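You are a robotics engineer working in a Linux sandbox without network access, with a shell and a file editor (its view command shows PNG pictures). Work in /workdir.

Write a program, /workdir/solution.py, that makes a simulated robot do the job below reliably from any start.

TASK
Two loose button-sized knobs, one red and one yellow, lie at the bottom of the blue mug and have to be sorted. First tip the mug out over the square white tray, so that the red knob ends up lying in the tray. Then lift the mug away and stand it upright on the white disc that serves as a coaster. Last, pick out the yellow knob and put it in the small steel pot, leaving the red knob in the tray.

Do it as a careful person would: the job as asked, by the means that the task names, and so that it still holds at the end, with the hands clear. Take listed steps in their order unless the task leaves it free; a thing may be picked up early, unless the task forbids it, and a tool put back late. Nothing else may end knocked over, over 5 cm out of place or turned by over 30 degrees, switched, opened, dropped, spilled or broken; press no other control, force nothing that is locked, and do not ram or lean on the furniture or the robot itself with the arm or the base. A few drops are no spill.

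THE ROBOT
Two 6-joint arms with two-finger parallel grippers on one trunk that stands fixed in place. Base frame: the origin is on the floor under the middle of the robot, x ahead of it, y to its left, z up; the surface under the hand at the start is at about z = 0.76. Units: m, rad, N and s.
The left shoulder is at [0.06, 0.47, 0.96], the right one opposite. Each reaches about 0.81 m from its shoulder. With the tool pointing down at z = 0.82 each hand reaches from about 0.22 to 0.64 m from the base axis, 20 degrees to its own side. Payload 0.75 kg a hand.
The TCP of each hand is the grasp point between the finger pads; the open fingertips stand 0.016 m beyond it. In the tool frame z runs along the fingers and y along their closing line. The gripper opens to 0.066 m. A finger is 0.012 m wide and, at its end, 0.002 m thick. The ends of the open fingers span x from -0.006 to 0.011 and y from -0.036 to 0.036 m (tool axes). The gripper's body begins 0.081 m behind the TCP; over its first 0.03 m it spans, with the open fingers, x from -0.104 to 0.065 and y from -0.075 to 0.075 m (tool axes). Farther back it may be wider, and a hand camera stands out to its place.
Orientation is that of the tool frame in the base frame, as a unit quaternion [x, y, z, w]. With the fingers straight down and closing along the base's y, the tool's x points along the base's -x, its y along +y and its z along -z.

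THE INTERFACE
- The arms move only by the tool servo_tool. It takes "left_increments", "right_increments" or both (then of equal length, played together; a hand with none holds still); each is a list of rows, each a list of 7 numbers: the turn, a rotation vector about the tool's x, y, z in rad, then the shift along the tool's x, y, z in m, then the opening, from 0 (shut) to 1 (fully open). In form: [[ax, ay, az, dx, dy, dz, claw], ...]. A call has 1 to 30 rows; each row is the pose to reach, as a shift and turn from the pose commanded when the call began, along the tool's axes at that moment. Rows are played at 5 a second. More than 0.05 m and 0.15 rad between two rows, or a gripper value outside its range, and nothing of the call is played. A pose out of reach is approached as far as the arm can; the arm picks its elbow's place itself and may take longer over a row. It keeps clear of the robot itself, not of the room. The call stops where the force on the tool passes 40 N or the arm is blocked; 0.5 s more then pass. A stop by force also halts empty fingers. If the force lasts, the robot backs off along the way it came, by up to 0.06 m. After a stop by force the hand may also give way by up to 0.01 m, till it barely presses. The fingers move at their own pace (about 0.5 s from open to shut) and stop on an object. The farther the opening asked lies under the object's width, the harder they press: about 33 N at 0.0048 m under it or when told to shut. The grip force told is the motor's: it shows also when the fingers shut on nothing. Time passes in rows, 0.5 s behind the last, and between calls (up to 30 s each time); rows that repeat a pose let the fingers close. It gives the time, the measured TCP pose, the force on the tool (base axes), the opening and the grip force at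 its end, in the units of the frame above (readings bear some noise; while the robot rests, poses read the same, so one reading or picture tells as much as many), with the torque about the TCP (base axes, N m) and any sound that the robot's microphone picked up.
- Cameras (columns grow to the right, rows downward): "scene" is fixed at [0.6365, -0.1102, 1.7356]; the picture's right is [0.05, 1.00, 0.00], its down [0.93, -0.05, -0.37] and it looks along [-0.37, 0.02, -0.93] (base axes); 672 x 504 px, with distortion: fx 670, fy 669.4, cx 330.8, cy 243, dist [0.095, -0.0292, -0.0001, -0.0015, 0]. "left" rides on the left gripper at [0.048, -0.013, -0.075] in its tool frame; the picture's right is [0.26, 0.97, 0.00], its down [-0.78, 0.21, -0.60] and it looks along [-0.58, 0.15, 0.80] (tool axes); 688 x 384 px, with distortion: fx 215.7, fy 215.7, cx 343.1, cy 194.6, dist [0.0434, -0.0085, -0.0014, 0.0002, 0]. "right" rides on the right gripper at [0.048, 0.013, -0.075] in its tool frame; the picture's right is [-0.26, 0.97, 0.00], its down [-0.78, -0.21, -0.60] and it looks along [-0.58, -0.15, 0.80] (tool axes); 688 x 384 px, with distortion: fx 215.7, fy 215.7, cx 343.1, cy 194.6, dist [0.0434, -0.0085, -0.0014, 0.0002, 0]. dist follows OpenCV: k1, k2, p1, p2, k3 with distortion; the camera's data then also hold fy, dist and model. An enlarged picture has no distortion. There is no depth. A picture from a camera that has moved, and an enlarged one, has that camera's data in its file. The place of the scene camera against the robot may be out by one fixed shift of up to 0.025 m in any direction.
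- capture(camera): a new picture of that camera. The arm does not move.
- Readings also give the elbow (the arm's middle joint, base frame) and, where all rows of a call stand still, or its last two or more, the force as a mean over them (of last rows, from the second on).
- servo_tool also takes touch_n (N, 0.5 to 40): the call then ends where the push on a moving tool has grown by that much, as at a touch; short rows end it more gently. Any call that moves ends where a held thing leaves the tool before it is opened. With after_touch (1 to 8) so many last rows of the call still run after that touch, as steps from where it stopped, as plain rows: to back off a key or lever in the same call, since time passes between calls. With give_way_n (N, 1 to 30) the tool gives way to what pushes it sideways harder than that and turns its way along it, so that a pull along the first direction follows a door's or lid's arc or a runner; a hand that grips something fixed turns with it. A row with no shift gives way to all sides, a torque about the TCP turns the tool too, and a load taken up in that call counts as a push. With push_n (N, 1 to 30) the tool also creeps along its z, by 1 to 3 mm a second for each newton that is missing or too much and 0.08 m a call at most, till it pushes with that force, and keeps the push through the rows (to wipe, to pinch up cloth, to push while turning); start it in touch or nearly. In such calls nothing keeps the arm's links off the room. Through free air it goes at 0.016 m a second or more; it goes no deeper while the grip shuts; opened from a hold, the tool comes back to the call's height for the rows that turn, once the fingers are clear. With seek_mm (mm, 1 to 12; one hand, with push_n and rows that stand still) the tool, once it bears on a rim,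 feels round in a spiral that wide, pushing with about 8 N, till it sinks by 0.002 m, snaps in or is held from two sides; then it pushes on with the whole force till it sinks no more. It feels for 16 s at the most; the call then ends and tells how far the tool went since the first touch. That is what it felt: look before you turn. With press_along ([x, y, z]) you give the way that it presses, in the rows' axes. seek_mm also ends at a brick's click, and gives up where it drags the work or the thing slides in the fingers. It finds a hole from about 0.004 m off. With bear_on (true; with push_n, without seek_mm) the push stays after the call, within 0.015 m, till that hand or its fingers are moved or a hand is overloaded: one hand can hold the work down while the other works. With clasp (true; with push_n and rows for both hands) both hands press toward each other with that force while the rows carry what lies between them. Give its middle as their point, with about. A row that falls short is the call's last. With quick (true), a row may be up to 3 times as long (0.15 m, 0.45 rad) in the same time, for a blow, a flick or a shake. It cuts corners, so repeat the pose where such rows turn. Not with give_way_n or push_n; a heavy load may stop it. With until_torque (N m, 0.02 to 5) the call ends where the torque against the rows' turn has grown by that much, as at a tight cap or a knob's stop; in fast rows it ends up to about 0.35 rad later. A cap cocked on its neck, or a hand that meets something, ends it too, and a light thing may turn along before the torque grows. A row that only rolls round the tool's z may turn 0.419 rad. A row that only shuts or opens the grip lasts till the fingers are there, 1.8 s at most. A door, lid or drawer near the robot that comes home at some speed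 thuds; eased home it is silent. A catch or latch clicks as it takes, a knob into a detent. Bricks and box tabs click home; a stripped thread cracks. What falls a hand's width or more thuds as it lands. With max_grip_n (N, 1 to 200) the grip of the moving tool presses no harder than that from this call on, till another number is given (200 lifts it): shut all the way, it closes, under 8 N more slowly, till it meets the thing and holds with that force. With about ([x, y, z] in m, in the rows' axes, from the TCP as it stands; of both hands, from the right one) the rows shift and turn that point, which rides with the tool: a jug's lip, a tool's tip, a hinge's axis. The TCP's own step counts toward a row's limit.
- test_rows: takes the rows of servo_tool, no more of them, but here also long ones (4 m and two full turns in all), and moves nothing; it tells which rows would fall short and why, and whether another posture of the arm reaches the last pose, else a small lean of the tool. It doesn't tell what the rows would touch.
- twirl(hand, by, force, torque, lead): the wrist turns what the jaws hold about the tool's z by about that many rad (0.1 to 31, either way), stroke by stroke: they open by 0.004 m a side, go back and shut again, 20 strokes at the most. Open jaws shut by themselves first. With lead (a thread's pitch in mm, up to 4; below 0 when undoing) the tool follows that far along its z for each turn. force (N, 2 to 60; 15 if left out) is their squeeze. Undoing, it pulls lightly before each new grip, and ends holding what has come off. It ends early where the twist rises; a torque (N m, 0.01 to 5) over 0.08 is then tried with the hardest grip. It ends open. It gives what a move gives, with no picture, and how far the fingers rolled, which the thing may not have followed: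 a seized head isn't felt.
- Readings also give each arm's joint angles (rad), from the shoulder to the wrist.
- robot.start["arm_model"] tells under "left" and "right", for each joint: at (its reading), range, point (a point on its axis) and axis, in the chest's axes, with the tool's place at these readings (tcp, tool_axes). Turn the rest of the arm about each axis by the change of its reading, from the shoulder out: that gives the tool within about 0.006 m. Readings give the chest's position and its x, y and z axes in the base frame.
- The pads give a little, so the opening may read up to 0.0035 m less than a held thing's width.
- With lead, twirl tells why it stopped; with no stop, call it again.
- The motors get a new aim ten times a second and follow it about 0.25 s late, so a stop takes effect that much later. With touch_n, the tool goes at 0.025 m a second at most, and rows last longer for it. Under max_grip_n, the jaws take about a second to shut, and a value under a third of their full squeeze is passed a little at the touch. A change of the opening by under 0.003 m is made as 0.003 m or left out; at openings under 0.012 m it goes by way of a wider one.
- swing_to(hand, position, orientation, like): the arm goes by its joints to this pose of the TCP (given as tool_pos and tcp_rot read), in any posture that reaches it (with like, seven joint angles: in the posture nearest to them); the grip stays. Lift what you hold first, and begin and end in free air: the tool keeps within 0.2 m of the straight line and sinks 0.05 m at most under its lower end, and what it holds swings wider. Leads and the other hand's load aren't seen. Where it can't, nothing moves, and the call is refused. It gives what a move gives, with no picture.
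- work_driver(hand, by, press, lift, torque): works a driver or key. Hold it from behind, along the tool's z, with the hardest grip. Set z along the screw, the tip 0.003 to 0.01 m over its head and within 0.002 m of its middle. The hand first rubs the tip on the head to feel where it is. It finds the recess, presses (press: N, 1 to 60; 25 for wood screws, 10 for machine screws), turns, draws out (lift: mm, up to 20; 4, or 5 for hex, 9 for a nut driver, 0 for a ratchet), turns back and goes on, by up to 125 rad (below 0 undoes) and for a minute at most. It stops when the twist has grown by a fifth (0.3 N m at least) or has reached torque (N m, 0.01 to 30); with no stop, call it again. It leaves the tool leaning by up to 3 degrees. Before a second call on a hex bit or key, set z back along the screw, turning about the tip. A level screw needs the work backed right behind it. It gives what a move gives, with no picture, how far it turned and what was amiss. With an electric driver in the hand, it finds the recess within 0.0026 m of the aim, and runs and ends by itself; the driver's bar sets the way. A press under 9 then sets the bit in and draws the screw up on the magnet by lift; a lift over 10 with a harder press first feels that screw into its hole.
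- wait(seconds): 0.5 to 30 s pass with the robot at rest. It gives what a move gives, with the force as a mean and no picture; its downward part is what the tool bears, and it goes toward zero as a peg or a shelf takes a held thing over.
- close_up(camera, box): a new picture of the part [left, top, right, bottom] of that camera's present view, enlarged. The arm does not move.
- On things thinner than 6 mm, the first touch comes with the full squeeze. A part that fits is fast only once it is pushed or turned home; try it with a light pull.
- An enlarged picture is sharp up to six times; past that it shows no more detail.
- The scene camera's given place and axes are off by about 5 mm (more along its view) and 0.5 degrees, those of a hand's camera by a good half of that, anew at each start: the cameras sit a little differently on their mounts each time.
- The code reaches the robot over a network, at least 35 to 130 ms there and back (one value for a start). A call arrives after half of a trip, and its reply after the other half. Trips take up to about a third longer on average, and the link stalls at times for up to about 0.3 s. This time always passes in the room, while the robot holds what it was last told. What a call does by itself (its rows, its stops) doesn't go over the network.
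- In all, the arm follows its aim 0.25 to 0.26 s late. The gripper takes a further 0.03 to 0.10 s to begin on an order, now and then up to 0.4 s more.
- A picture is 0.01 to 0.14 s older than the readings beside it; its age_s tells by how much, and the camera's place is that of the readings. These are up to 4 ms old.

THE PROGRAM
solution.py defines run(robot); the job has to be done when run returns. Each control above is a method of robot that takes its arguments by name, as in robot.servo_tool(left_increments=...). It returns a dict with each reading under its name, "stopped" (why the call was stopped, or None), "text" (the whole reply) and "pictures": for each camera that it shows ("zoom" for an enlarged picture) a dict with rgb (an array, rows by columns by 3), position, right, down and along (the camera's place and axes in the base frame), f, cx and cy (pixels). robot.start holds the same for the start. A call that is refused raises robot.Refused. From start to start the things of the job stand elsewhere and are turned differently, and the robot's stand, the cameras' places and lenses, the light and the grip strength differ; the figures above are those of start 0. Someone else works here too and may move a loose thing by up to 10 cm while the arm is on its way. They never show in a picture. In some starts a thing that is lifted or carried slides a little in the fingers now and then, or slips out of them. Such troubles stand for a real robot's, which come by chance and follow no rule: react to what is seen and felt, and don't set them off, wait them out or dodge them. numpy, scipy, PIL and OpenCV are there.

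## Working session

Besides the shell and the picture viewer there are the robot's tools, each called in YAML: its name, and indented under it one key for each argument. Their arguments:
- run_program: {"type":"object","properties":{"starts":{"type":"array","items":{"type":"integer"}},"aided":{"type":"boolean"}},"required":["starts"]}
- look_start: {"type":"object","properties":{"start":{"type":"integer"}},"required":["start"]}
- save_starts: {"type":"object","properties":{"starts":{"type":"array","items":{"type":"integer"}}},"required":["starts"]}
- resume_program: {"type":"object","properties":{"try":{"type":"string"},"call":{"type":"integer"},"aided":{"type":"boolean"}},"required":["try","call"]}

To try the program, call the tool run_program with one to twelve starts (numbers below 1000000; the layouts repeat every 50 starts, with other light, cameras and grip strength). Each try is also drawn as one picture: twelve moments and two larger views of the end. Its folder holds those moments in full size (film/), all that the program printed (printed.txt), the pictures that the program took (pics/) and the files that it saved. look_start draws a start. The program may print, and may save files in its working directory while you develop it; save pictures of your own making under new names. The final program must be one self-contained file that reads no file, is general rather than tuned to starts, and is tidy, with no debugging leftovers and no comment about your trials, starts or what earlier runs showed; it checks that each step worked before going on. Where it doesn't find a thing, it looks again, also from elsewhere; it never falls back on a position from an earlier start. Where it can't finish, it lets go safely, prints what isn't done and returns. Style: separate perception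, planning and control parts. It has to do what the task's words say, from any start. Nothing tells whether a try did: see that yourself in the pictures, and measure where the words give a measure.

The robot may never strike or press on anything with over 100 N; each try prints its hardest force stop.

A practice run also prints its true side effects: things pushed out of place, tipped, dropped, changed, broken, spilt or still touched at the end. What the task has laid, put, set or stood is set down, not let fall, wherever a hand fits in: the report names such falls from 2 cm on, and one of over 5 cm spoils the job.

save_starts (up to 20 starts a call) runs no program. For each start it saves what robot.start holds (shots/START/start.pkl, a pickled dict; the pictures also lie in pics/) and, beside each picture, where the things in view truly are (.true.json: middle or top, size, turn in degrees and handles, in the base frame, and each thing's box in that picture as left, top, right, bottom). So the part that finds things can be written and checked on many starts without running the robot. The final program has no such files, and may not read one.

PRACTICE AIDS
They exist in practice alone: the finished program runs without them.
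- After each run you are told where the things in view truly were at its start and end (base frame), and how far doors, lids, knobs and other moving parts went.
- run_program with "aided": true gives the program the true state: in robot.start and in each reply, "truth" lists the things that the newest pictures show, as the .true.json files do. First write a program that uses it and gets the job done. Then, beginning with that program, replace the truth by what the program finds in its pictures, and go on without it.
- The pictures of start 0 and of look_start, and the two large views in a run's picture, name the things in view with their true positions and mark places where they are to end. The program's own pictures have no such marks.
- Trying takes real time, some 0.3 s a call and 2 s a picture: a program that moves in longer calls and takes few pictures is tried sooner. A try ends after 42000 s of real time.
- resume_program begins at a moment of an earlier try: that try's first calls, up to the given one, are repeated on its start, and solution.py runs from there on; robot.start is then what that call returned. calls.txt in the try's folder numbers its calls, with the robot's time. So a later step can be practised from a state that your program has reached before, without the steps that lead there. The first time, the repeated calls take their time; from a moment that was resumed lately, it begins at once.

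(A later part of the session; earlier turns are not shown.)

```bash
cd /workdir && cat dev/src/a_base.py dev/src/c_plan.py
```

```text
"""Tip two knobs out of a mug into a tray, stand the mug on a disc, put the yellow knob in a pot.

The parts, in order: geometry, perception, planning, control, and the steps of the job.
Units are metres, radians and newtons. A pose is a 4 x 4 matrix in the base frame.
"""
import copy
import itertools
from collections import Counter, namedtuple

import cv2
import numpy as np
from scipy.linalg import block_diag
from scipy.spatial.transform import Rotation

# ======================================================================================
# Geometry: the things, poses and the arm
# ======================================================================================

TABLE = 0.76
TRAY_HALF, TRAY_HEIGHT, TRAY_FLOOR, TRAY_INNER = 0.12, 0.03, 0.003, 0.114
DISC_RADIUS, DISC_HEIGHT = 0.06, 0.001
POT_RADIUS, POT_HEIGHT, POT_FLOOR = 0.047, 0.085, 0.007
MUG_RADIUS, MUG_HEIGHT, MUG_FLOOR, MUG_WALL = 0.039, 0.095, 0.007, 0.004
KNOB_RADIUS, KNOB_TOP_RADIUS, KNOB_HEIGHT = 0.01, 0.008, 0.016
# Middle line of the handle in the mug's frame: x toward the handle, z up from the foot.
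HANDLE = np.array([[0.043, 0, 0.0775], [0.0495, 0, 0.0804], [0.0595, 0, 0.0763], [0.067, 0, 0.0662],
                   [0.069, 0, 0.054], [0.065, 0, 0.040], [0.056, 0, 0.0256], [0.0446, 0, 0.0166]])

FULL_OPENING = 0.066
UPPER_ARM, ELBOW_KINK, FOREARM, HAND_LENGTH = np.hypot(0.3, 0.06), np.arctan2(0.06, 0.3), 0.3, 0.2
SHOULDER = {"left": np.array([0.06, 0.47, 0.96]), "right": np.array([0.06, -0.47, 0.96])}
# The left arm counts its waist and both rolls the other way round.
JOINT_SIGNS = {"left": np.array([-1, 1, 1, -1, 1, -1]), "right": np.ones(6)}
# Cross-sections of a finger in the tool's frame: z, its span in x, and its span outward from the half opening.
FINGER = np.array([[0.016, -0.0012, 0.0084, 0, 0.0024], [-0.01, -0.0103, 0.0138, 0.0026, 0.0134],
                   [-0.036, -0.0194, 0.0192, 0, 0.024], [-0.047, -0.026, 0.026, 0, 0.026],
                   [-0.072, -0.026, 0.026, 0, 0.026], [-0.081, -0.026, 0.026, 0, 0.042]])
FINGERTIP, TIP_HALF_WIDTH = np.array([0.0036, 0, 0.016]), 0.005
CAMERA_IN_TOOL = np.array([0.048, 0, -0.075])
TOOL_IN_WRIST = np.array([[0.0, 0, 1], [0, 1, 0], [-1, 0, 0]])

X, Y, Z = np.eye(3)


def unit(v):
    return v / np.maximum(np.linalg.norm(v, axis=-1, keepdims=True), 1e-12)


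def wrap(angle):
    return (angle + np.pi) % (2 * np.pi) - np.pi


def heading(angle):
    return np.array([np.cos(angle), np.sin(angle), 0.0])


def bearing(v):
    return np.arctan2(v[1], v[0])


def level_length(v):
    """The length of a vector, or of each of many, seen from above."""
    return np.hypot(v[..., 0], v[..., 1])


def turn(rotation_vector):
    return cv2.Rodrigues(np.asarray(rotation_vector, float))[0]


def turn_vector(matrix):
    return Rotation.from_matrix(matrix).as_rotvec()


def angle_between(a, b):
    """The angle between two sets of axes, or those of two poses."""
    return np.linalg.norm(turn_vector(b[:3, :3] @ a[:3, :3].T))


def pose(rotation=None, position=(0, 0, 0)):
    result = np.eye(4)
    if rotation is not None:
        result[:3, :3] = rotation
    result[:3, 3] = position
    return result


def upright(position, yaw=0.0):
    return pose(turn(Z * yaw), position)


def inverse(p):
    return pose(p[:3, :3].T, -p[:3, :3].T @ p[:3, 3])


def apply(p, points):
    return points @ p[:3, :3].T + p[:3, 3]


def shifted(p, shift):
    return pose(p[:3, :3], p[:3, 3] + shift)


def nudged(p, twist):
    """The pose turned about its own origin and shifted, both along the outer axes."""
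    return pose(turn(twist[:3]) @ p[:3, :3], p[:3, 3] + twist[3:])


def twist_between(a, b):
    return np.r_[turn_vector(b[:3, :3] @ a[:3, :3].T), b[:3, 3] - a[:3, 3]]


def distance_between(a, b):
    """How far apart two poses are, a turn counting as the way it takes at a hand's length."""
    return np.linalg.norm(twist_between(a, b) * np.repeat([HAND_LENGTH, 1], 3))


def between(a, b, step=0.02, angle=0.1):
    """Poses along the straight way from a (left out) to b."""
    twist = twist_between(a, b)
    count = int(max(1, np.ceil(np.linalg.norm(twist[3:]) / step), np.ceil(np.linalg.norm(twist[:3]) / angle)))
    return [nudged(a, twist * k / count) for k in range(1, count + 1)]


def pointing(azimuth, lean):
    """Tool axes for fingers that lean from straight down toward an azimuth, hand camera trailing."""
    return turn(Z * azimuth) @ turn(Y * (np.pi - lean))


def arm_chain(side, joints):
    """The elbow, the wrist and the tool's pose at these joint angles."""
    q = joints * JOINT_SIGNS[side]
    waist = turn(Z * q[0])
    elbow = SHOULDER[side] + UPPER_ARM * (waist @ turn(Y * (q[1] + ELBOW_KINK)))[:, 2]
    forearm = waist @ turn(Y * (q[1] + q[2] - np.pi / 2))
    wrist = elbow + FOREARM * forearm[:, 0]
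    axes = forearm @ turn(X * q[3]) @ turn(Y * q[4]) @ turn(X * q[5]) @ TOOL_IN_WRIST
    return elbow, wrist, pose(axes, wrist + HAND_LENGTH * axes[:, 2])


def tool_at(side, joints):
    return arm_chain(side, joints)[2]


def postures(side, tool):
    """The joint angles, elbow up, that reach a tool pose: none, or one for each bend of the wrist."""
    reach = tool[:3, 3] - HAND_LENGTH * tool[:3, 2] - SHOULDER[side]
    cosine = (reach @ reach - UPPER_ARM ** 2 - FOREARM ** 2) / (2 * UPPER_ARM * FOREARM)
    if abs(cosine) > 1:
        return []
    bend, waist = np.arccos(cosine), bearing(reach)
    lean = np.arctan2(level_length(reach), reach[2]) - np.arctan2(FOREARM * np.sin(bend), UPPER_ARM + FOREARM * cosine)
    w = (turn(Z * waist) @ turn(Y * (lean + bend - np.pi / 2))).T @ tool[:3, :3] @ TOOL_IN_WRIST.T
    return [JOINT_SIGNS[side] * [waist, lean - ELBOW_KINK, bend + ELBOW_KINK, np.arctan2(s * w[1, 0], -s * w[2, 0]),
                                 s * np.arccos(np.clip(w[0, 0], -1, 1)), np.arctan2(s * w[0, 1], s * w[0, 2])]
            for s in (1, -1)]


def finger_corners(width, sign, sections, margin=0.0):
    return np.array([[x, sign * (width / 2 + y), z + margin] for z, low, high, inner, outer in sections
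                     for x in (low - margin, high + margin) for y in (inner - margin, outer + margin)])


def ring(radius, height, count):
    """Points of a level circle, anticlockwise, and their tangents."""
    angles = np.arange(count) * 2 * np.pi / count
    outward = np.c_[np.cos(angles), np.sin(angles), np.zeros(count)]
    return radius * outward + height * Z, np.cross(Z, outward)


# Points on the things' surfaces, each in its own frame.
MUG_BODY = np.vstack([ring(MUG_RADIUS, height, 20)[0] for height in np.linspace(0, MUG_HEIGHT, 5)] + [np.zeros((1, 3))])
MUG_POINTS = np.vstack([MUG_BODY] + [HANDLE + [0.005, s * 0.008, 0] for s in (1, -1)])
POT_POINTS = np.vstack([ring(POT_RADIUS + 0.002, height, 20)[0] for height in (0, POT_HEIGHT + 0.002)])
KNOB_POINTS = np.vstack([ring(KNOB_RADIUS, -KNOB_HEIGHT / 2, 16)[0],
                         ring(KNOB_TOP_RADIUS, KNOB_HEIGHT / 2 + 0.001, 16)[0]])


class Failure(Exception):
    """A step can't be carried out."""


class Setback(Failure):
    """A step has gone wrong, but may be tried again."""
# ======================================================================================
# Planning: the room as obstacles, ways through it, grips and places
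# ======================================================================================

# Joint ranges, a little inside the true ones and away from a straight elbow or wrist.
LOWEST = np.array([-2.9, -1.7, 0.42, -2.9, 0.3, -2.9])
HIGHEST = np.array([2.9, 1.15, 2.95, 2.9, 2.1, 2.9])
# The devices behind the things, and the robot's own platform.
DEVICE_TOP, PLATFORM_FRONT, PLATFORM_TOP = 0.838, 0.19, 0.835
RIM_DEPTH, RIM_OPENING, SLANT_STEP = 0.02, 0.034, 0.16
LEVEL_TILT, POURING_TILT, STEEP_TILT = np.radians([96, 106, 120])
# Where the mug's wall can be pinched: the azimuth from its handle, and which finger is outside.
RIM_PLACES = list(itertools.product(np.radians(np.arange(60, 301, 15)), (1, -1)))

Obstacle = namedtuple("Obstacle", "top distance")
Pinch = namedtuple("Pinch", "axes offset opening")


def lattice(low, high, spacing=0.015):
    """Points on the surface of a box."""
    axes = [np.linspace(a, b, int(np.ceil((b - a) / spacing)) + 1) for a, b in zip(low, high)]
    points = np.array(list(itertools.product(*axes)))
    return points[(np.isclose(points, low) | np.isclose(points, high)).any(axis=1)]


# Finger rail, hand camera, the bracket opposite it, and the housing, in the tool's frame.
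HAND_PARTS = [lattice((-0.037, -0.075, -0.118), (0.031, 0.075, -0.098)),
              lattice((0.034, -0.027, -0.105), (0.063, 0.027, -0.078)),
              lattice((-0.12, -0.023, -0.15), (-0.04, 0.023, -0.103)),
              lattice((-0.035, -0.032, -0.17), (0.03, 0.032, -0.12))]


def finger_points(width):
    levels = np.linspace(FINGER[0, 0], FINGER[-1, 0], 16)
    sections = np.array([np.interp(-levels, -FINGER[:, 0], values) for values in FINGER.T]).T
    return np.vstack([finger_corners(width, sign, sections) for sign in (1, -1)])


def hand_points(width, load=None):
    """The hand, and the points of what it holds, in the tool's frame."""
    return np.vstack([finger_points(width), *HAND_PARTS] + ([] if load is None else [load]))


def round_obstacle(centre, radius, top):
    return Obstacle(top, lambda p: level_length(p - centre) - radius)


class Room:
    """The obstacles as they stand now: shapes on the table, each up to its top."""

    def __init__(self, world, without=()):
        self.world = world
        tray = inverse(world.thing("tray"))
        wall = (TRAY_HALF + TRAY_INNER) / 2

        def beyond_wall(points):
            return np.abs(apply(tray, points)[:, :2]).max(axis=1) - wall

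        self.floors = [Obstacle(TABLE, lambda p: -np.ones(len(p))), Obstacle(TABLE + TRAY_FLOOR, beyond_wall)]
        self.obstacles = [Obstacle(TABLE + TRAY_HEIGHT, lambda p: np.abs(beyond_wall(p)) - (TRAY_HALF - wall)),
                          Obstacle(DEVICE_TOP, lambda p: world.free_span[1] - p[:, 0]),
                          Obstacle(PLATFORM_TOP, lambda p: p[:, 0] - PLATFORM_FRONT)]
        if "pot" not in without:
            self.obstacles.append(round_obstacle(world.place("pot"), POT_RADIUS + 0.001, TABLE + POT_HEIGHT))
        if "mug" in world.known and "mug" not in without:
            mug = world.thing("mug")
            middle, body, handle = apply(mug, MUG_HEIGHT / 2 * Z), apply(mug, MUG_BODY), apply(mug, HANDLE)
            self.obstacles += [round_obstacle(middle, level_length(body - middle).max(), body[:, 2].max()),
                               round_obstacle(middle + 0.055 * mug[:3, 0], 0.021, handle[:, 2].max() + 0.007)]
        self.obstacles += [round_obstacle(knob.centre, KNOB_RADIUS + 0.001, knob.centre[2] + KNOB_RADIUS)
                           for knob in world.knobs if knob not in without]

    @staticmethod
    def spheres(side, tool, points):
        """Centres and radii that cover the hand's points, the wrist and the forearm."""
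        options = postures(side, tool)
        wrist = tool[:3, 3] - HAND_LENGTH * tool[:3, 2]
        elbow = arm_chain(side, options[0])[0] if options else wrist
        arm = wrist + np.linspace(0, 0.6, 7)[:, None] * (elbow - wrist)
        return np.vstack([apply(tool, points), arm]), np.r_[np.zeros(len(points)), np.full(len(arm), 0.04)]

    def gap(self, centres, radii=0.0):
        """The least distance of spheres from the obstacles; the floors don't count."""
        gaps = []
        for top, distance in self.obstacles:
            beside, above = distance(centres), centres[:, 2] - top
            outside, inside = np.hypot(beside.clip(0), above.clip(0)), np.maximum(beside, above).clip(None, 0)
            gaps.append((outside + inside - radii).min())
        return min(gaps)

    def clearance(self, side, tool, points):
        return self.gap(*self.spheres(side, tool, points))

    def lowest(self, side, tool, points, margin):
        """The lowest height of the tool at which everything stays `margin` away from obstacles and floors."""
        centres, radii = self.spheres(side, tool, points)
        rise = -np.inf
        for top, distance in self.floors + self.obstacles:
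            square = (radii + margin) ** 2 - distance(centres).clip(0) ** 2
            rise = np.max((top + np.sqrt(square.clip(0)) - centres[:, 2])[square > 0], initial=rise)
        return tool[2, 3] + rise

    def lowered(self, side, tool, points, margin):
        """The tool's pose, brought straight down or up to its lowest height."""
        for _ in range(2):
            tool = shifted(tool, (self.lowest(side, tool, points, margin) - tool[2, 3]) * Z)
        return tool

    def raised(self, side, path, points, margin, slope=0.012):
        """The path, lifted where it comes too near anything, with ramps before and behind."""
        heights = np.array([max(tool[2, 3], self.lowest(side, tool, points, margin)) for tool in path])
        rises = heights - [tool[2, 3] for tool in path]
        index = np.arange(len(path))
        rises = (rises - slope * (np.abs(index[:, None] - index) - 1).clip(0)).max(axis=1)
        return [shifted(tool, rise * Z) for tool, rise in zip(path, rises)]


def within_limits(joints):
    return joints is not None and bool(((joints > LOWEST) & (joints < HIGHEST)).all())


def usual_joints(world, side, tool):
    """The joint readings for a true pose of the tool, with the wrist bent the usual way; None if out of reach."""
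    options = postures(side, tool)
    return world.joints_for(side, tool, options[0]) if options else None


def posture(world, side, tool):
    """The same, if the joints stay well within their ranges."""
    joints = usual_joints(world, side, tool)
    return joints if within_limits(joints) else None


def strain(joints):
    """A measure that rises from 0 as the joints come near their limits."""
    return np.square((1 - np.minimum(joints - LOWEST, HIGHEST - joints) / 0.5).clip(0)).sum()


def stretch(joints):
    """A measure that rises from 0 as the elbow straightens, where the joints' friction reads as a large force."""
    return (max(0, 1.0 - joints[2]) / 0.1) ** 2


def tightness(gap, ample):
    """A measure that rises from 0 to 1 as a gap closes from an ample one."""
    return max(0, 1 - gap / ample) ** 2


def track(world, side, path):
    """The postures along a path; None if it leaves the arm's reach or a joint would have to jump."""
    result = []
    for tool in path:
        result.append(posture(world, side, tool))
        if result[-1] is None or np.abs(result[-1] - result[-2:][0]).max() > 0.7:
            return None
    return result


def transit(room, side, start, goal, points, margin):
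    """A way between two poses, lifted over what stands between; None if there is none.

    The joints lead the tool's turn. Its way is straight if the arm allows, and else led by the joints too.
    """
    world = room.world
    ends = [usual_joints(world, side, tool) for tool in (start, goal)]
< truncated lines 349-401 >
..., side, grip, spot):
    """The poses in which the mug, so held, can be left on a spot, each after its cost."""
    for yaw in np.arange(24) * np.pi / 12:
        mug = upright(spot, yaw)
        gap = room.gap(apply(mug, MUG_POINTS))
        cost = rim_grip_cost(room, side, mug, grip, 0.05) + 3 * tightness(gap, 0.025) if gap > 0.004 else np.inf
        if np.isfinite(cost):
            # The handle needs more room, as it swings round when fingers take the wall.
            yield cost + 8 * tightness(room.gap(apply(mug, HANDLE[2:6])), 0.035), mug


def plan_rim_grips(room, side, destination=None):
    """Ways to take the standing mug, the best first; with a destination, the best for leaving it there too."""
    options = []
    for grip in (rim_grip(*place) for place in RIM_PLACES):
        cost = rim_grip_cost(room, side, room.world.thing("mug"), grip) + 0.3 * grip[0, 3] / MUG_RADIUS
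        if np.isfinite(cost) and destination is not None:
            cost += min((later for later, _ in standing_poses(room, side, grip, destination)), default=30)
        options.append((cost, grip))
    return ranked(options)


def rim_span(slant):
    """How much wider the fingers have to stand to take the mug's wall at a slant."""
    return (RIM_DEPTH + FINGERTIP[2]) * np.sin(slant)


def raising_steps(mug, place, slant):
    """The tool's poses and openings that rock the fallen mug on its foot, from a slanted pinch to a straight one."""
    foot = apply(mug, ring(MUG_RADIUS, 0, 24)[0])
    pivot, hinge = pose(None, foot[foot[:, 2].argmin()]), mug[:3, :3] @ np.cross(Z, heading(place[0]))
    steps = []
    for rest in np.arange(slant, -0.01, -SLANT_STEP):
        rocked = pivot @ pose(turn((slant - rest) * hinge)) @ inverse(pivot) @ mug
        steps.append((rocked @ rim_grip(*place, rest), 2 * MUG_WALL + rim_span(rest)))
    return steps


def plan_raisings(room):
    """Ways to take the fallen mug by the upper part of its rim, the best first: the side, the place and the slant."""
    mug, options = room.world.thing("mug"), []
    for side, place, slant in itertools.product(SHOULDER, RIM_PLACES, np.arange(7) * SLANT_STEP):
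        uppermost = heading(place[0]) @ unit(mug[2, :3] * [1, 1, 0])
        if uppermost > 0.6:
            path = [tool for tool, _ in raising_steps(mug, place, slant)]
            approach, points = backed(path[0], 0.075), hand_points(RIM_OPENING + rim_span(slant))
            joints = track(room.world, side, [approach, *path, shifted(path[-1], 0.03 * Z)])
            if joints and all(room.lowest(side, tool, points, 0.008) < tool[2, 3] for tool in (approach, path[0])):
                cost = (slant / 0.5) ** 2 + 6 * (1 - uppermost) + max(map(strain, joints))
                options.append((cost, (side, place, slant)))
    return ranked(options)


def plan_swivels(room):
    """Ways to turn the fallen mug's mouth toward an arm, with open fingers pressed astride it: side and path."""
    mug, options = room.world.thing("mug"), []
    middle = apply(mug, MUG_HEIGHT / 2 * Z)
    tips = middle + np.sqrt(MUG_RADIUS ** 2 - (FULL_OPENING / 2) ** 2) * Z
    inward = (room.world.place("tray") - middle) * [1, 1, 0]
    inward *= min(1.0, 0.03 / np.linalg.norm(inward))
    azimuths = bearing(mug[:3, 2]) + np.array([0, np.pi])
    for side, angle, azimuth, lean in itertools.product(SHOULDER, (1.2, -1.2), azimuths, (0, 0.3, -0.3, 0.6, -0.6)):
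        path = [backed(pose(pointing(azimuth + share * angle, lean), tips + share * inward), FINGERTIP[2])
                for share in np.linspace(0, 1, 7)]
        joints = track(room.world, side, [backed(path[0], 0.05)] + path)
        if joints and min(room.clearance(side, tool, hand_points(FULL_OPENING)) for tool in path) > 0.005:
            facing = max(unit(shoulder - middle) @ turn(Z * angle) @ mug[:3, 2] for shoulder in SHOULDER.values())
            options.append((lean ** 2 + max(map(strain, joints)) - 3 * facing, (side, path)))
    return ranked(options)


def plan_handover(room):
    """Free spots, in the tray or beside it, where both hands reach the mug, the best first."""
    world, options = room.world, []
    foot = ring(MUG_RADIUS, 0, 20)[0]
    for x, y in itertools.product(np.arange(0.28, 0.46, 0.01), np.arange(-0.12, 0.14, 0.01)):
        spot = np.array([x, y, world.level([x, y])])
        gap = min(room.gap(spot + foot), level_length(spot - world.place("disc")) - DISC_RADIUS - MUG_RADIUS)
        if gap > 0.012 and (spot[2] > TABLE or x > world.free_span[0] + MUG_RADIUS):
            reach = np.array([level_length(spot - shoulder) for shoulder in SHOULDER.values()])
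            excess = (((reach - [0.5, 0.52]).clip(0) / 0.055) ** 4).sum()
            options.append((excess + 9 * tightness(gap, 0.045), spot))
    return ranked(options)[:60:4]


def plan_set_down(room, side, start, grip, spot, margin):
    """A low way to stand the held mug on a spot: the path to above it, and the mug's pose there."""
    points, ways = hand_points(MUG_WALL, apply(inverse(grip), MUG_POINTS)), []
    options = [(cost + 0.15 * angle_between(start, mug @ grip), (cost, mug))
               for cost, mug in standing_poses(room, side, grip, spot)]
    for cost, mug in ranked(options)[:10]:
        path = transit(room, side, start, backed(mug @ grip, 0.03), points, margin)
        if path:
            ways.append((cost + 0.01 * len(path) + 20 * max(step[2, 3] - path[-1][2, 3] for step in path), (path, mug)))
    return ranked(ways)[0] if ways else None


def tipped(grip, direction, tilt, lip):
    """The tool's pose with the mug's pinched side uppermost, its foot toward `direction` and its lip at a point."""
    azimuth = bearing(grip[:3, 3])
    axes = turn(Z * direction) @ turn(-Y * tilt) @ turn(-Z * azimuth)
    return pose(axes, lip - axes @ (MUG_HEIGHT * Z - MUG_RADIUS * heading(azimuth))) @ grip


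def burden(world, side, path, grip):
    """How bad a way is for the held mug: high over the table, near its edge, or hard on the joints."""
    joints = [usual_joints(world, side, tool) for tool in path]
    if any(reading is None for reading in joints):
        return np.inf
    bodies = np.array([apply(tool @ inverse(grip), MUG_BODY) for tool in path])
    height, overhang = bodies[..., 2].min(axis=1).max() - TABLE, world.free_span[0] - bodies[..., 0].min()
    effort = max(2 * strain(reading) + stretch(reading) for reading in joints)
    return max(0, height - 0.05) / 0.015 + max(0, overhang) / 0.03 + effort


def plan_pouring(room, side, grip, points, further):
    """Yields ways to pour low over the tray, the best first: the direction, the lip's place and the tool's poses.

    They lead from just past level to steep, and on by the angle `further` as far as the arm allows.
    """
    world, tray, options = room.world, room.world.thing("tray"), []
    for u, v, direction in itertools.product(*[np.linspace(-0.06, 0.06, 7)] * 2, np.radians(np.arange(-180, 180, 10))):
        lip = apply(tray, np.array([u, v, 0.05]))
        if np.cos(direction - bearing(lip - SHOULDER[side])) < 0:
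            continue
        tool = tipped(grip, direction, POURING_TILT, lip)
        joints = posture(world, side, tool)
        if joints is not None:
            height = room.lowered(side, tool, points, 0.011)[2, 3] - tool[2, 3]
            # The knobs shoot on beyond the lip; they should come down in the middle of the tray.
            miss = level_length(lip - 0.045 * heading(direction) - tray[:3, 3])
            options.append((height / 0.01 + (miss / 0.035) ** 2 + strain(joints), (direction, lip)))
    for direction, lip in ranked(options)[:60]:
        tilts = np.arange(LEVEL_TILT, STEEP_TILT + further, 0.035)
        path = [room.lowered(side, tipped(grip, direction, tilt, lip), points, 0.011) for tilt in tilts]
        while tilts[len(path) - 1] > STEEP_TILT and not track(world, side, path):
            path.pop()
        if track(world, side, path):
            yield direction, lip, path


def plan_tipping(room, side, start, grip, further=0.0):
    """A way to tip the held mug out over the tray, in three parts: into line, up to level, and beyond."""
    world, points = room.world, hand_points(MUG_WALL, apply(inverse(grip), MUG_POINTS))
    for direction, lip, beyond in plan_pouring(room, side, grip, points, further):
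        def at(tilt, wrist, margin):
            tool = tipped(grip, direction, tilt, lip)
            tool[:2, 3] = (wrist + HAND_LENGTH * tool[:3, 2])[:2]
            return room.lowered(side, tool, points, margin)

        here, there = (backed(tool, HAND_LENGTH)[:3, 3] for tool in (start, beyond[0]))
        wrists = [here] + [there + ahead * heading(direction) for ahead in np.arange(5) * 0.04]
        firsts = ranked((burden(world, side, [at(tilt, wrist, 0.028)], grip) + tilt + 3 * level_length(wrist - here),
                         (tilt, wrist)) for tilt, wrist in itertools.product((0.0, 0.3, 0.6), wrists))
        ways = []
        for tilt, wrist in firsts[:5]:
            tilting = [at(tilt + share * (LEVEL_TILT - tilt), wrist + share * (there - wrist),
                          0.028 - 0.012 * share ** 4) for share in np.linspace(0, 1, 25)]
            tilting = room.raised(side, tilting, points, 0.016)
            lining_up = track(world, side, tilting + beyond) and transit(room, side, start, tilting[0], points, 0.02)
            if lining_up:
                ways.append((burden(world, side, lining_up[3:] + tilting, grip), (lining_up, tilting, beyond)))
        if ways:
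            return ranked(ways)[0]
    return None


def tipping_cost(room, grip):
    """How bad a grip of the standing mug is for tipping it out with the left hand; infinite if it won't do."""
    plan = plan_tipping(room, "left", backed(room.world.thing("mug") @ grip, 0.03), grip)
    return burden(room.world, "left", sum(plan, [])[3:], grip) if plan else np.inf


def plan_mug_grip(room, side, to_tip):
    """The best grip for a hand to take the standing mug by, or None. The left hand has to bring it to the disc."""
    grips = plan_rim_grips(room, side, room.world.coaster if side == "left" else None)
    costs = ((0.1 * rank + (tipping_cost(room, grip) if to_tip else 0), grip) for rank, grip in enumerate(grips))
    options = ranked(itertools.islice((option for option in costs if np.isfinite(option[0])), 4))
    return options[0] if options else None


def knob_pinch(knob, axes, offset):
    """The tool's pose with its fingertips just off the floor on both sides of a knob, `offset` along its x."""
    middle = knob.centre + offset * axes[:, 0]
    beyond = (middle[2] - knob.points[:, 2].min() - 0.003 - TIP_HALF_WIDTH * abs(axes[2, 0])) / -axes[2, 2]
    return pose(axes, middle + axes @ (beyond * Z - FINGERTIP))


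def tool_axes(world, side, point):
    """The tool's axes with which a hand can come straight down to a point, or leaning, and their cost."""
    for azimuth, lean in itertools.product(np.arange(24) * np.pi / 12, (0, 0.22, -0.22, 0.45, -0.45, 0.65)):
        tool = pose(pointing(azimuth, lean), point)
        joints = [posture(world, side, backed(tool, distance)) for distance in (0.005, 0.07)]
        if joints[0] is not None and joints[1] is not None:
            yield tool[:3, :3], 0.7 * strain(joints[0]) + (lean / 0.5) ** 2 + 0.05 * abs(joints[0][5])


def plan_knob_pinches(room, side, knob):
    """Ways to pinch a knob, as the tool's axes, its offset and the opening, the best first."""
    options = []
    for axes, cost in tool_axes(room.world, side, knob.centre):
        # A knob on its side is best taken by its flanks or by its ends.
        cost += 4 * (knob.place[:3, 2] @ axes[:, 1] * knob.place[:3, 2] @ np.cross(axes[:, 1], Z)) ** 2
        width = 2 * np.abs((knob.points - knob.centre) @ axes[:, 1]).max()
        for offset, play in itertools.product((0, 0.003, -0.003), (0.007, 0.004)):
            opening = width + 2 * play
            tool, points = knob_pinch(knob, axes, offset), np.vstack([hand_points(opening), finger_points(width)])
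            gap = min(room.clearance(side, backed(tool, distance), points) for distance in (0, 0.02))
            if gap > 0.001:
                squeeze = 0.3 * (offset != 0) + 4 * tightness(min(gap, play), 0.007)
                options.append((cost + squeeze, Pinch(axes, offset, opening)))
    return ranked(options)


def plan_drags(room, side, knob):
    """Ways to pull a knob into the open with shut fingertips on its top: the tool's first and last pose."""
    top = np.r_[knob.centre[:2], knob.points[:, 2].max()]
    low = np.r_[knob.centre[:2], knob.points[:, 2].min()]
    pulls = [0.03 * heading(angle) for angle in np.arange(16) * np.pi / 8]
    pull = max(pulls, key=lambda pull: sum(room.gap((low + share * pull)[None]) for share in (0.2, 0.5, 1)))
    options = []
    for axes, cost in tool_axes(room.world, side, top):
        tool = pose(axes, top - axes @ FINGERTIP + TIP_HALF_WIDTH * abs(axes[2, 0]) * Z)
        gap = min(room.clearance(side, shifted(tool, share * pull), hand_points(0)) for share in (0, 1))
        if gap > 0.001 and posture(room.world, side, shifted(tool, pull)) is not None:
            options.append((3 * cost + 3 * tightness(gap, 0.007), (tool, shifted(tool, pull))))
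    return ranked(options)


def plan_clear_spots(room):
    """Spots on the tray's floor that are clear all round and that both hands reach, the best first."""
    options = []
    for spot in room.world.inside("tray").spots[::17]:
        reach = max(level_length(spot - shoulder) for shoulder in SHOULDER.values())
        options.append((reach / 0.05 + 25 * tightness(room.gap(spot[None]), 0.06), spot))
    return ranked(options)


def plan_lowering(room, side, start, point, points, hover):
    """A way to bring the tool to `hover` over a point, fingers down: the path, and the tool's pose at the point."""
    options = [(cost + 0.1 * angle_between(start, axes) + 30 * (1 + axes[2, 2]), pose(axes, point))
               for axes, cost in tool_axes(room.world, side, point)]
    for tool in ranked(options)[:12]:
        path = transit(room, side, start, shifted(tool, hover * Z), points, 0.015)
        if path:
            return path, tool
    return None


def plan_showing(room, side, start, points, eye):
    """A way to turn the fingertips toward an eye, low over the tray."""
    options = []
    for azimuth, lean, roll in itertools.product(np.arange(12) * np.pi / 6, (1.3, 1.5, 1.7), np.arange(4) * np.pi / 2):
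        tool = pose(pointing(azimuth, lean) @ turn(Z * roll), room.world.place("tray") + 0.1 * Z)
        tool[2, 3] = room.lowest(side, tool, points, 0.025)
        facing, joints = tool[:3, 2] @ unit(eye - tool[:3, 3]), posture(room.world, side, tool)
        if facing > 0.3 and joints is not None:
            options.append((strain(joints) + 10 * tool[2, 3] - 3 * facing, tool))
    paths = (transit(room, side, start, tool, points, 0.02) for tool in ranked(options))
    return next((path for path in paths if path), None)
```

```bash
cd /workdir && cat dev/src/d_control.py; cat dev/wrap.py; cat dev/t_chain.py dev/chain_impl.py; cat dev/sum.sh dev/lg.sh dev/ed.py
```

```text
# ======================================================================================
# Control: the hands and the cameras
# ======================================================================================

# What a hand holds, and the tool's pose in that thing's frame.
Hold = namedtuple("Hold", "name grip")


def reading_of(reply, side):
    tool = pose(Rotation.from_quat(reply[side + "_tcp_rot"]).as_matrix(), reply[side + "_tool_pos"])
    return Reading(side, np.delete(reply[side + "_joint angles"], 2), tool, reply[side + "_width"])


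class Hand:
    """One arm. Its methods take true poses and make up for the sag and friction of the soft joints."""

    def __init__(self, robot, world, side):
        self.robot, self.world, self.side = robot, world, side
        self.reading = reading_of(robot.start, side)
        self.aim = self.reading.tool
        self.opening = 1.0
        # The way each joint last moved, and what it has lagged beyond the expected drag.
        self.sense, self.trim = np.zeros(6), np.zeros(6)
        self.hold = None

    @property
    def tool(self):
        return self.world.true_tool(self.side, self.reading.joints)

    @property
    def load(self):
        """The points of what it holds, in the tool's frame."""
        return self.hold and apply(inverse(self.hold.grip), MUG_POINTS if self.hold.name == "mug" else KNOB_POINTS)

    @property
    def points(self):
        return hand_points(max(self.reading.width, self.opening * FULL_OPENING), self.load)

    @property
    def slipped(self):
        return self.hold is not None and self.reading.width < (0.002 if self.hold.name == "mug" else 0.009)

    def bodies(self):
        """The arm's parts, each as points round a convex body."""
        elbow, wrist, _ = arm_chain(self.side, self.reading.joints)
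        ball = lattice(np.full(3, -0.04), np.full(3, 0.04), 0.08)
        parts = [finger_points(self.reading.width), *HAND_PARTS]
        return ([apply(self.tool, part + 0.008 * unit(part - part.mean(axis=0))) for part in parts]
                + [np.vstack([a + ball, b + ball]) for a, b in ((SHOULDER[self.side], elbow), (elbow, wrist))])

    def command_for(self, joints):
        """What the arm has to be told so that it comes to rest at these readings."""
        _, wrist, tool = arm_chain(self.side, joints)
        laden = self.hold is not None and self.hold.name == "mug"
        lever = level_length((wrist + tool[:3, 3]) / 2 - SHOULDER[self.side]) * (1 + 0.2 * laden)
        sag = np.array([0, -0.053 * lever, -0.0066 * (1 + laden), 0, 0, 0])
        friction = np.array([0.001, 0.04 * lever, 0.008, 0.002, 0.003, 0.002])
        return tool_at(self.side, joints + sag + friction * self.sense + self.trim)

    def play(self, aims):
        """Send poses, as the arm reads them, to the robot. Tells whether it went all the way."""
        stops = 0
        while aims:
            batch, aims = aims[:30], aims[30:]
            steps = [inverse(self.aim) @ aim for aim in batch]
            rows = [[*turn_vector(step[:3, :3]).tolist(), *step[:3, 3].tolist(), self.opening] for step in steps]
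            reply = self.robot.servo_tool(**{self.side + "_increments": rows})
            halted = reply["stopped"] or "out of reach" in reply["text"]
            self.reading = reading_of(reply, self.side)
            self.aim = self.reading.tool if halted else batch[-1]
            if self.slipped:
                self.trim = np.zeros(6)
                raise Setback("the %s slipped from the fingers" % self.hold.name)
            if halted:
                stops += 1
                if stops > 3 or "force" not in (reply["stopped"] or ""):
                    self.trim = np.zeros(6)
                    return False
                # The joints' friction alone can read as the force limit; it reads less in a slow move.
                rest = batch[np.argmin([distance_between(self.aim, aim) for aim in batch]):] + aims
                aims = [aim for a, b in zip([self.aim] + rest, rest) for aim in between(a, b, 0.005, 0.04)]
        return True

    def follow(self, path, step=0.03, angle=0.14):
        """Move along straight lines through true poses, by at most `step` and `angle` a row."""
        joints = turning_point = self.reading.joints
        aims, last = [self.aim], self.tool
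        for goal in path:
            for tool in between(last, goal, step, angle):
                joints = self.world.joints_for(self.side, tool, joints)
                if joints is None:
                    return False
                moves = np.abs(joints - turning_point) > 0.003
                self.sense = np.where(moves, np.sign(joints - turning_point), self.sense)
                turning_point = np.where(moves, joints, turning_point)
                aims += between(aims[-1], self.command_for(joints), 0.045, 0.145)
            last = goal
        return self.play(aims[1:] + aims[-1:])

    def settle(self, goal, within, tries=5):
        """Correct what lag is left till the tool is at the goal. For free air only."""
        untried = self.trim
        for _ in range(tries):
            error = twist_between(self.tool, goal)
            if np.linalg.norm(error[3:]) < within and np.linalg.norm(error[:3]) < 0.03:
                return True
            joints = self.world.joints_for(self.side, goal, self.reading.joints)
            if joints is None:
                return False
            self.trim = (self.trim + 0.6 * (joints - self.reading.joints)).clip(-0.06, 0.06)
            if not self.follow([goal]):
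                return False
        if np.linalg.norm((self.tool - goal)[:3, 3]) < within + 0.004:
            return True
        # Something is in the way, so this was no lag.
        self.trim = untried
        return False

    def move(self, path, within=None, **pace):
        """Follow a path that has to be there and to be gone in full; `within` is how near to come to its end."""
        if not (path and self.follow(path, **pace) and (within is None or self.settle(path[-1], within))):
            raise Setback("the %s arm can't get there" % self.side)

    def relax(self):
        """Stop pressing on whatever the hand has met."""
        self.sense = np.zeros(6)
        aim = self.command_for(self.reading.joints)
        self.play(between(self.aim, aim, 0.045, 0.145))

    def grip(self, width):
        """Open or shut the fingers to a width; returns the width they come to."""
        self.opening = float(np.clip(width / FULL_OPENING, 0, 1))
        self.play([self.aim] * 3)
        return self.reading.width


class Cameras:
    """Takes pictures, blanks out the arms in them, and passes what they show to the world."""

    def __init__(self, robot, world, hands):
        self.robot, self.world, self.hands = robot, world, hands

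    def picture(self, name, box=None):
        if box is None:
            picture = self.robot.capture(camera=name)["pictures"][name]
        else:
            picture = self.robot.close_up(camera=name, box=box)["pictures"]["zoom"]
        return View(picture, self.hands[name].reading if name in self.hands else None)

    def view(self, name, box=None):
        view = self.picture(name, box)
        if view.reading:
            view.hide_fingers(self.world.mount(view))
        return view

    def without_arms(self, view):
        camera = self.world.camera(view)
        for hand in self.hands.values():
            if view.reading is not hand.reading:
                for body in hand.bodies():
                    view.hide(body, camera)
            if hand.hold:
                view.hide(apply(hand.tool, hand.load), camera)
        return view

    def look(self, name, *wanted):
        """Update the world from a new picture; returns the names of what it showed."""
        return self.world.observe(self.without_arms(self.view(name)), wanted)

    def zoom(self, name, points):
        """Update the world from a new picture, and enlarge what it shows round these points; None if it doesn't."""
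        view = self.without_arms(self.view(name))
        self.world.observe(view)
        reach = np.vstack([points + 0.018 * corner for corner in (X + Z, Y + Z, -X, -Y)])
        pixels = view.project(reach, self.world.camera(view))
        low, high = np.maximum(pixels.min(axis=0), 0), np.minimum(pixels.max(axis=0), view.size - 1)
        return self.view(name, np.r_[low, high].astype(int).tolist()) if (high - low).min() > 20 else None

    def knobs_in(self, name, area):
        """The knobs that a camera sees in the area that `area()` gives."""
        view = self.zoom(name, area().spots) if len(area().spots) else None
        return find_knobs(self.without_arms(view), self.world.camera(view), area()) if view else []


"""dev-only logging wrapper round the robot and the job"""
import sys,copy,pickle,builtins,time,traceback,functools; sys.path.insert(0,'/workdir/dev')
import whole
from whole import *
from t_world import truths,err
np.set_printoptions(precision=3,suppress=True,linewidth=200)
def log(*a):
    with open('log.txt','a') as f: builtins.print(*a,file=f)
class Spy:
    def __init__(s,robot): s.r=robot;s.start=robot.start;s.n=0;s.t=0;s.truth=None;s.Refused=robot.Refused
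    def __getattr__(s,name):
        f=getattr(s.r,name)
        def call(**k):
            r=f(**k);s.n+=1;s.t=r.get('time',s.t)
            if name in('capture','close_up'): s.truth=r.get('truth')
            else:
                s.force={k:np.linalg.norm(r[k+'_force']) for k in('left','right')}
                extra=[l[:230] for l in r['text'].split('\n') if not l.startswith(('left_','right_','chest','time','right joints allow','left joints allow','stops so far'))]
                if extra or r['stopped']: log('   !! #%d t=%.1f'%(s.n,s.t),r['stopped'],extra)
            return r
        return call
def brief(truth):
    o=''
    for t in truth or []:
        if 'centre' in t and t['name'] in('mug','spare knob'): o+=' | %s %.3f %.3f %.3f t%d y%d'%(t['name'][-4:],*t['centre'],t['tilt'],t['yaw'])
    return o
def instrument(robot,keep=False):
    spy=Spy(robot);views=[]
    def wrapm(cls,name,after):
        f=getattr(cls,name)
        @functools.wraps(f)
        def g(self,*a,**k):
            t0=time.process_time()
            if cls is whole.Job: log('> %s #%d t=%.1f'%(name,spy.n,spy.t),*[getattr(x,'side',x) for x in a if isinstance(x,(str,whole.Hand))])
            r=f(self,*a,**k)
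            if after: after(self,a,k,r,time.process_time()-t0)
            return r
        setattr(cls,name,g)
    for n,f in list(vars(whole.Job).items()):
        if callable(f) and not isinstance(f,staticmethod) and not n.startswith('_') and n not in('travel','way','others','unconfirmed','nearer_hand','pinches','mug_grip','mug_is_on_disc','colours_are_clear','make_room','park','overlook','spot_knobs','work','view_tray_from_right'): wrapm(whole.Job,n,None)
    def moved(h,goal,tag,r):
        e=twist_between(goal,h.tool)
        log('   %s %s #%d %s at'%(h.side[0],tag,spy.n,'' if r else 'FAILED'),goal[:3,3],'err',(e[3:]*1e3).round(1),'%.1f°'%np.degrees(np.linalg.norm(e[:3])),'q',h.reading.joints.round(1),'w %.1f F %.0f'%(h.reading.width*1e3,spy.force[h.side]))
    depth=[0];st=whole.Hand.settle
    def settle(h,goal,*a,**k):
        depth[0]+=1;n=spy.n;r=st(h,goal,*a,**k);depth[0]-=1
        if spy.n>n: moved(h,goal,'settle x%d'%(spy.n-n),r)
        return r
    whole.Hand.settle=settle
    wrapm(whole.Hand,'follow',lambda h,a,k,r,dt: depth[0] or moved(h,a[0][-1],'follow',r))
    wrapm(whole.Hand,'grip',lambda h,a,k,r,dt: log('   grip %.3f -> %.4f'%(a[0],r)))
    def looked(W,a,k,r,dt):
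        v=a[0];log('   look #%d'%spy.n,v.reading.side if v.reading else 'scene',list(a[1]) if len(a)>1 else '','->',','.join(sorted(r)),'|',err(W,truths(spy.truth or [])),brief(spy.truth))
    wrapm(whole.World,'observe',looked)
    vi=whole.View.__init__
    def vinit(v,picture,reading=None):
        vi(v,picture,reading);v.picture=picture
    whole.View.__init__=vinit
    ob=whole.World.observe
    def observe(W,v,wanted=()):
        dump('look',v,W,wanted=list(wanted))
        return ob(W,v,wanted)
    whole.World.observe=observe
    def dump(tag,v,W,**k):
        pic=dict(v.picture);pic['rgb']=cv2.imencode('.png',pic['rgb'])[1]
        with open('looks.pkl','ab') as f: pickle.dump(dict(tag=tag,n=spy.n,picture=pic,reading=v.reading and tuple(v.reading),clear=cv2.imencode('.png',v.clear)[1],world=copy.deepcopy({**W.__dict__,'knobs':[(k.place,k.yellowness) for k in W.knobs]}),truth=spy.truth,**k),f)
    spy.dump=dump
    fk=whole.find_knobs
    def find_knobs(v,cam,area):
        dump('knob',v,spy.world,area=tuple(area));r=fk(v,cam,area)
        log('   knobs #%d'%spy.n,v.reading.side if v.reading else 'scene','->',*['%s t%d y%d'%(k.centre,np.degrees(np.arccos(k.place[2,2])),k.yellowness) for k in r],brief([t for t in spy.truth or [] if t['name']!='mug']));return r
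    whole.find_knobs=find_knobs
    hm=whole.held_mug
    def held_mug(v,cam,grip):
        dump('held',v,spy.world,grip=grip);r=hm(v,cam,grip)
        log('   held #%d'%spy.n,None if r is None else 'depth %.1f'%((.095-r[2,3])*1e3)+' turn %s'%np.degrees(turn_vector((inverse(grip)@r)[:3,:3])).round(1),brief(spy.truth));return r
    whole.held_mug=held_mug
    wi=whole.World.__init__
    def winit(W): wi(W);spy.world=W
    whole.World.__init__=winit
    said=Counter()
    def say(*a):
        log('PRINT #%d t=%.0f'%(spy.n,spy.t),*a);said[a[0]]+=1
        if said[a[0]]>5 and a[0].startswith('Try'): raise whole.Failure('dev: looping')
    whole.print=say
    wrapm(whole.World,'fit_fingers',lambda W,a,k,r,dt: log('   fingers #%d'%spy.n,a[0].reading.side,r,(W.state[W.slots[a[0].reading.side,'mount']]*1e3).round(1)))
    hc=whole.Job.held_colour
    def held_colour(j,h): r=hc(j,h);log('   held colour %.0f'%r,[round(k.yellowness) for k in j.world.knobs]);return r
    whole.Job.held_colour=held_colour
    return spy
"""offline: the planning chain on true layouts, some with things moved"""
import os;os.environ['OMP_NUM_THREADS']=os.environ['OPENBLAS_NUM_THREADS']='1'
import sys,time,pickle; sys.path.insert(0,'/workdir/dev')
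import t_layouts
from layouts import *
from multiprocessing import Pool
def edge_of(s): return .22+t_layouts.stand(t_layouts.layout(s))
def variant(s,k):
    T=layout(s)
    if k==0: return T
    rng=np.random.default_rng(s*100+k);W0=world_of(T)
    for _ in range(500):
        U={n:v.copy() for n,v in T.items()}
        n=['tray','tray','pot','mug'][k%4]
        U[n][:2]+=rng.uniform(.04,.1)*heading(rng.uniform(0,7))[:2];U['mug'][2]=rng.uniform(0,7)
        W=world_of(U)
        e=edge_of(s)
        if min(U[m][0]-d for m,d in(('tray',.1),('pot',.045),('mug',.04)))<e or W.free_span[1]>e+.295: continue
        tr=inverse(W.thing('tray'))
        out=lambda P:np.abs(apply(tr,P)[:,:2]).max(axis=1).min()>.125
        if out(apply(W.thing('mug'),MUG_POINTS)) and out(apply(W.thing('pot'),POT_POINTS)) and out(W.place('disc')+ring(.06,0,20)[0]) and level_length(W.place('pot')-W.place('disc'))>.11: return U
    return T
def stats(W,side,path,grip):
    q=[usual_joints(W,side,t) for t in path]
    return min(x[2] for x in q if x is not None),max(apply(t@inverse(grip),MUG_POINTS)[:,2].min() for t in path)-TABLE,min(apply(t@inverse(grip),.045*Z)[0] for t in path)-W.edge
def chain(a):
    import chain_impl
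    t0=time.process_time();r=dict(case=a);W=world_of(variant(*a));W.edge=edge_of(a[0])
    try: chain_impl.chain(W,r,stats)
    except Failure as e: r['fail']=str(e)
    r['t']=time.process_time()-t0;return r
if __name__=='__main__':
    cases=[(s,k) for s in range(50) for k in range(int(sys.argv[2]))] if len(sys.argv)<4 else [tuple(map(int,c.split(','))) for c in sys.argv[3:]]
    with Pool(os.cpu_count()) as p: R=p.map(chain,cases,1)
    pickle.dump(R,open('/tmp/chain_%s.pkl'%sys.argv[1],'wb'))
    print('cases',len(R),'time med %.1f max %.1f'%(np.median([r['t'] for r in R]),max(r['t'] for r in R)),'fails',[(r['case'],r['fail']) for r in R if 'fail' in r])
    for key in('takeR','carry','takeL','line','tilt','beyond','disc'):
        S=[(r[key],r['case']) for r in R if key in r]
        if not S: continue
        q=np.array([s[0][0] for s in S]);h=np.array([s[0][1] for s in S])
        print('%-7s n=%d elbow min %.2f p10 %.2f med %.2f n<.8: %d | height med %.3f p90 %.3f max %.3f n>.07: %d'%(key,len(S),q.min(),np.percentile(q,10),np.median(q),(q<.8).sum(),np.median(h),np.percentile(h,90),h.max(),(h>.07).sum()),'worst',S[q.argmin()][1],S[h.argmax()][1])
    for key in('carry','line','tilt','beyond','disc'):
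        v=np.array([r[key][2] for r in R if key in r]);print(key,'mug middle beyond edge pct 0/10/25/50',np.percentile(v,[0,10,25,50]).round(3),'n<.03:',(v<.03).sum(),'n<0:',(v<0).sum())
    v=[(r['spot'][0]-edge_of(r['case'][0]),r['case']) for r in R if 'spot' in r];print('spot beyond edge',[(round(a,3),b) for a,b in sorted(v)[:5]])
    print('pinch elbow',sorted((round(float(r['pinch_elbow']),2),r['case']) for r in R if 'pinch_elbow' in r)[:8])
    for key in('hgap','dgap'): print(key,np.percentile([r[key] for r in R if key in r],[0,10,50]).round(3))
    for key in('miss','lip'):
        v=np.array([r[key] for r in R if key in r]);print(key,np.percentile(v,[50,90,100]).round(3))
from whole import *
def take(W,side,r,key,suits,stats):
    grip=plan_mug_grip(Room(W,without=['mug']),side,side=='left')
    if grip is not None:
        tool=W.thing('mug')@grip;r[key]=(stats(W,side,[backed(tool,.075)],grip)[0],0);return grip
def stand(W,side,start,grip,spots):
    room=Room(W)
    way=next(filter(None,(plan_set_down(room,side,start,grip,s,m) for s,m in itertools.product(spots,(.02,.008)))),None)
    if way is None: raise Failure('no set down')
    return way
def chain(W,r,stats):
    tips=lambda room,g: plan_tipping(room,'left',backed(W.thing('mug')@g,.03),g)
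    grip=take(W,'left',r,'takeL',tips,stats)
    if grip is None:
        g=take(W,'right',r,'takeR',lambda *a:True,stats)
        if g is None: raise Failure('R no grip')
        start=backed(W.thing('mug')@g,.03);W.known.discard('mug')
        path,mug=stand(W,'right',start,g,plan_handover(Room(W)));r['carry']=stats(W,'right',path+[backed(mug@g,.05)][:0],g)
        r['hgap']=level_length(apply(mug,HANDLE)-W.place('pot')).min()-POT_RADIUS;W.assume('mug',mug);r['spot']=mug[:2,3]
        grip=take(W,'left',r,'takeL',tips,stats)
        if grip is None: raise Failure('L no grip')
    start=backed(W.thing('mug')@grip,.03);W.known.discard('mug')
    plan=plan_tipping(Room(W),'left',start,grip)
    for k,p in zip(('line','tilt','beyond'),plan): r[k]=stats(W,'left',p,grip)
    m=plan[2][5]@inverse(grip);lip=apply(m,MUG_HEIGHT*Z-MUG_RADIUS*heading(bearing(grip[:3,3])))
    r['lip']=lip[2]-TABLE;r['miss']=level_length(lip+.045*unit(m[:3,2]*[1,1,0])-W.place('tray'))
    path,mug=stand(W,'left',shifted(plan[1][0],.015*Z),grip,[W.place('disc')+DISC_HEIGHT*Z]);r['disc']=stats(W,'left',path,grip)
    r['dgap']=level_length(apply(mug,HANDLE)-W.place('pot')).min()-POT_RADIUS
    W.assume('mug',mug)
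    spot=plan_clear_spots(Room(W))[0];knob=Knob(shifted(STANCES[0],spot),0);W.knobs=[]
    r['shift']=[level_length(spot-x) for x in SHOULDER.values()]
    P=plan_knob_pinches(Room(W),'left',knob)
    if not P: raise Failure('L cannot reach clear spot')
    t=knob_pinch(knob,P[0].axes,P[0].offset);r['pinch_elbow']=usual_joints(W,'left',backed(t,.045))[2]
    pts=hand_points(.02,apply(inverse(inverse(knob.place)@t),KNOB_POINTS))
    if plan_lowering(Room(W),'left',backed(t,.035),W.place('pot')+POT_DEPTH*Z,pts,.08) is None: raise Failure('no way to pot')
    if not plan_knob_pinches(Room(W),'right',knob): raise Failure('R cannot reach clear spot')
#!/bin/bash
# sum.sh RUN : setbacks, stops, last knob sightings
for d in $(ls -d /workdir/runs/$1* | sort -V); do echo "== ${d##*/} $(tail -1 $d/log.txt) maxF $(grep -oE ' F [0-9]+' $d/log.txt | cut -c4- | sort -n | tail -1) | $(grep -oE '^> (shift_knob|drag_knob|show_knob|lay_knob|raise_mug|swivel_mug|ask_for_new_grip)' $d/log.txt | cut -c3- | tr '\n' ' ')"
grep -E '^(PRINT|Traceback|[A-Za-z]*Error)|!!' $d/log.txt | grep -v "heard: thud'\]$" | sed -E 's/ +/ /g; s/; the commanded pose is now.*//' | cut -c1-150 | head -${2:-8}; done
#!/bin/bash
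# lg.sh RUN [from line pattern] [to pattern] [width]
f=/workdir/runs/$1/log.txt; [ -f $f ] || f=$(ls -d /workdir/runs/$1*|head -1)/log.txt
sed -n "/${2:-.}/,/${3:-^END}/p" $f | sed -E 's/ +/ /g; s/ q \[[^]]*\]//; s/\| tray.*pot [-0-9. ]+//; s/; the commanded pose is now.*//; s/0\.([0-9]{3})/.\1/g' | cut -c1-${4:-170} | head -${5:-60}
def sub(p,*pairs):
    import glob
    p=glob.glob('/workdir/dev/src/%s*'%p)[0];s=open(p).read()
    for a,b in zip(pairs[::2],pairs[1::2]):
        assert s.count(a)==1,(p,a,s.count(a))
        s=s.replace(a,b)
    open(p,'w').write(s)
```

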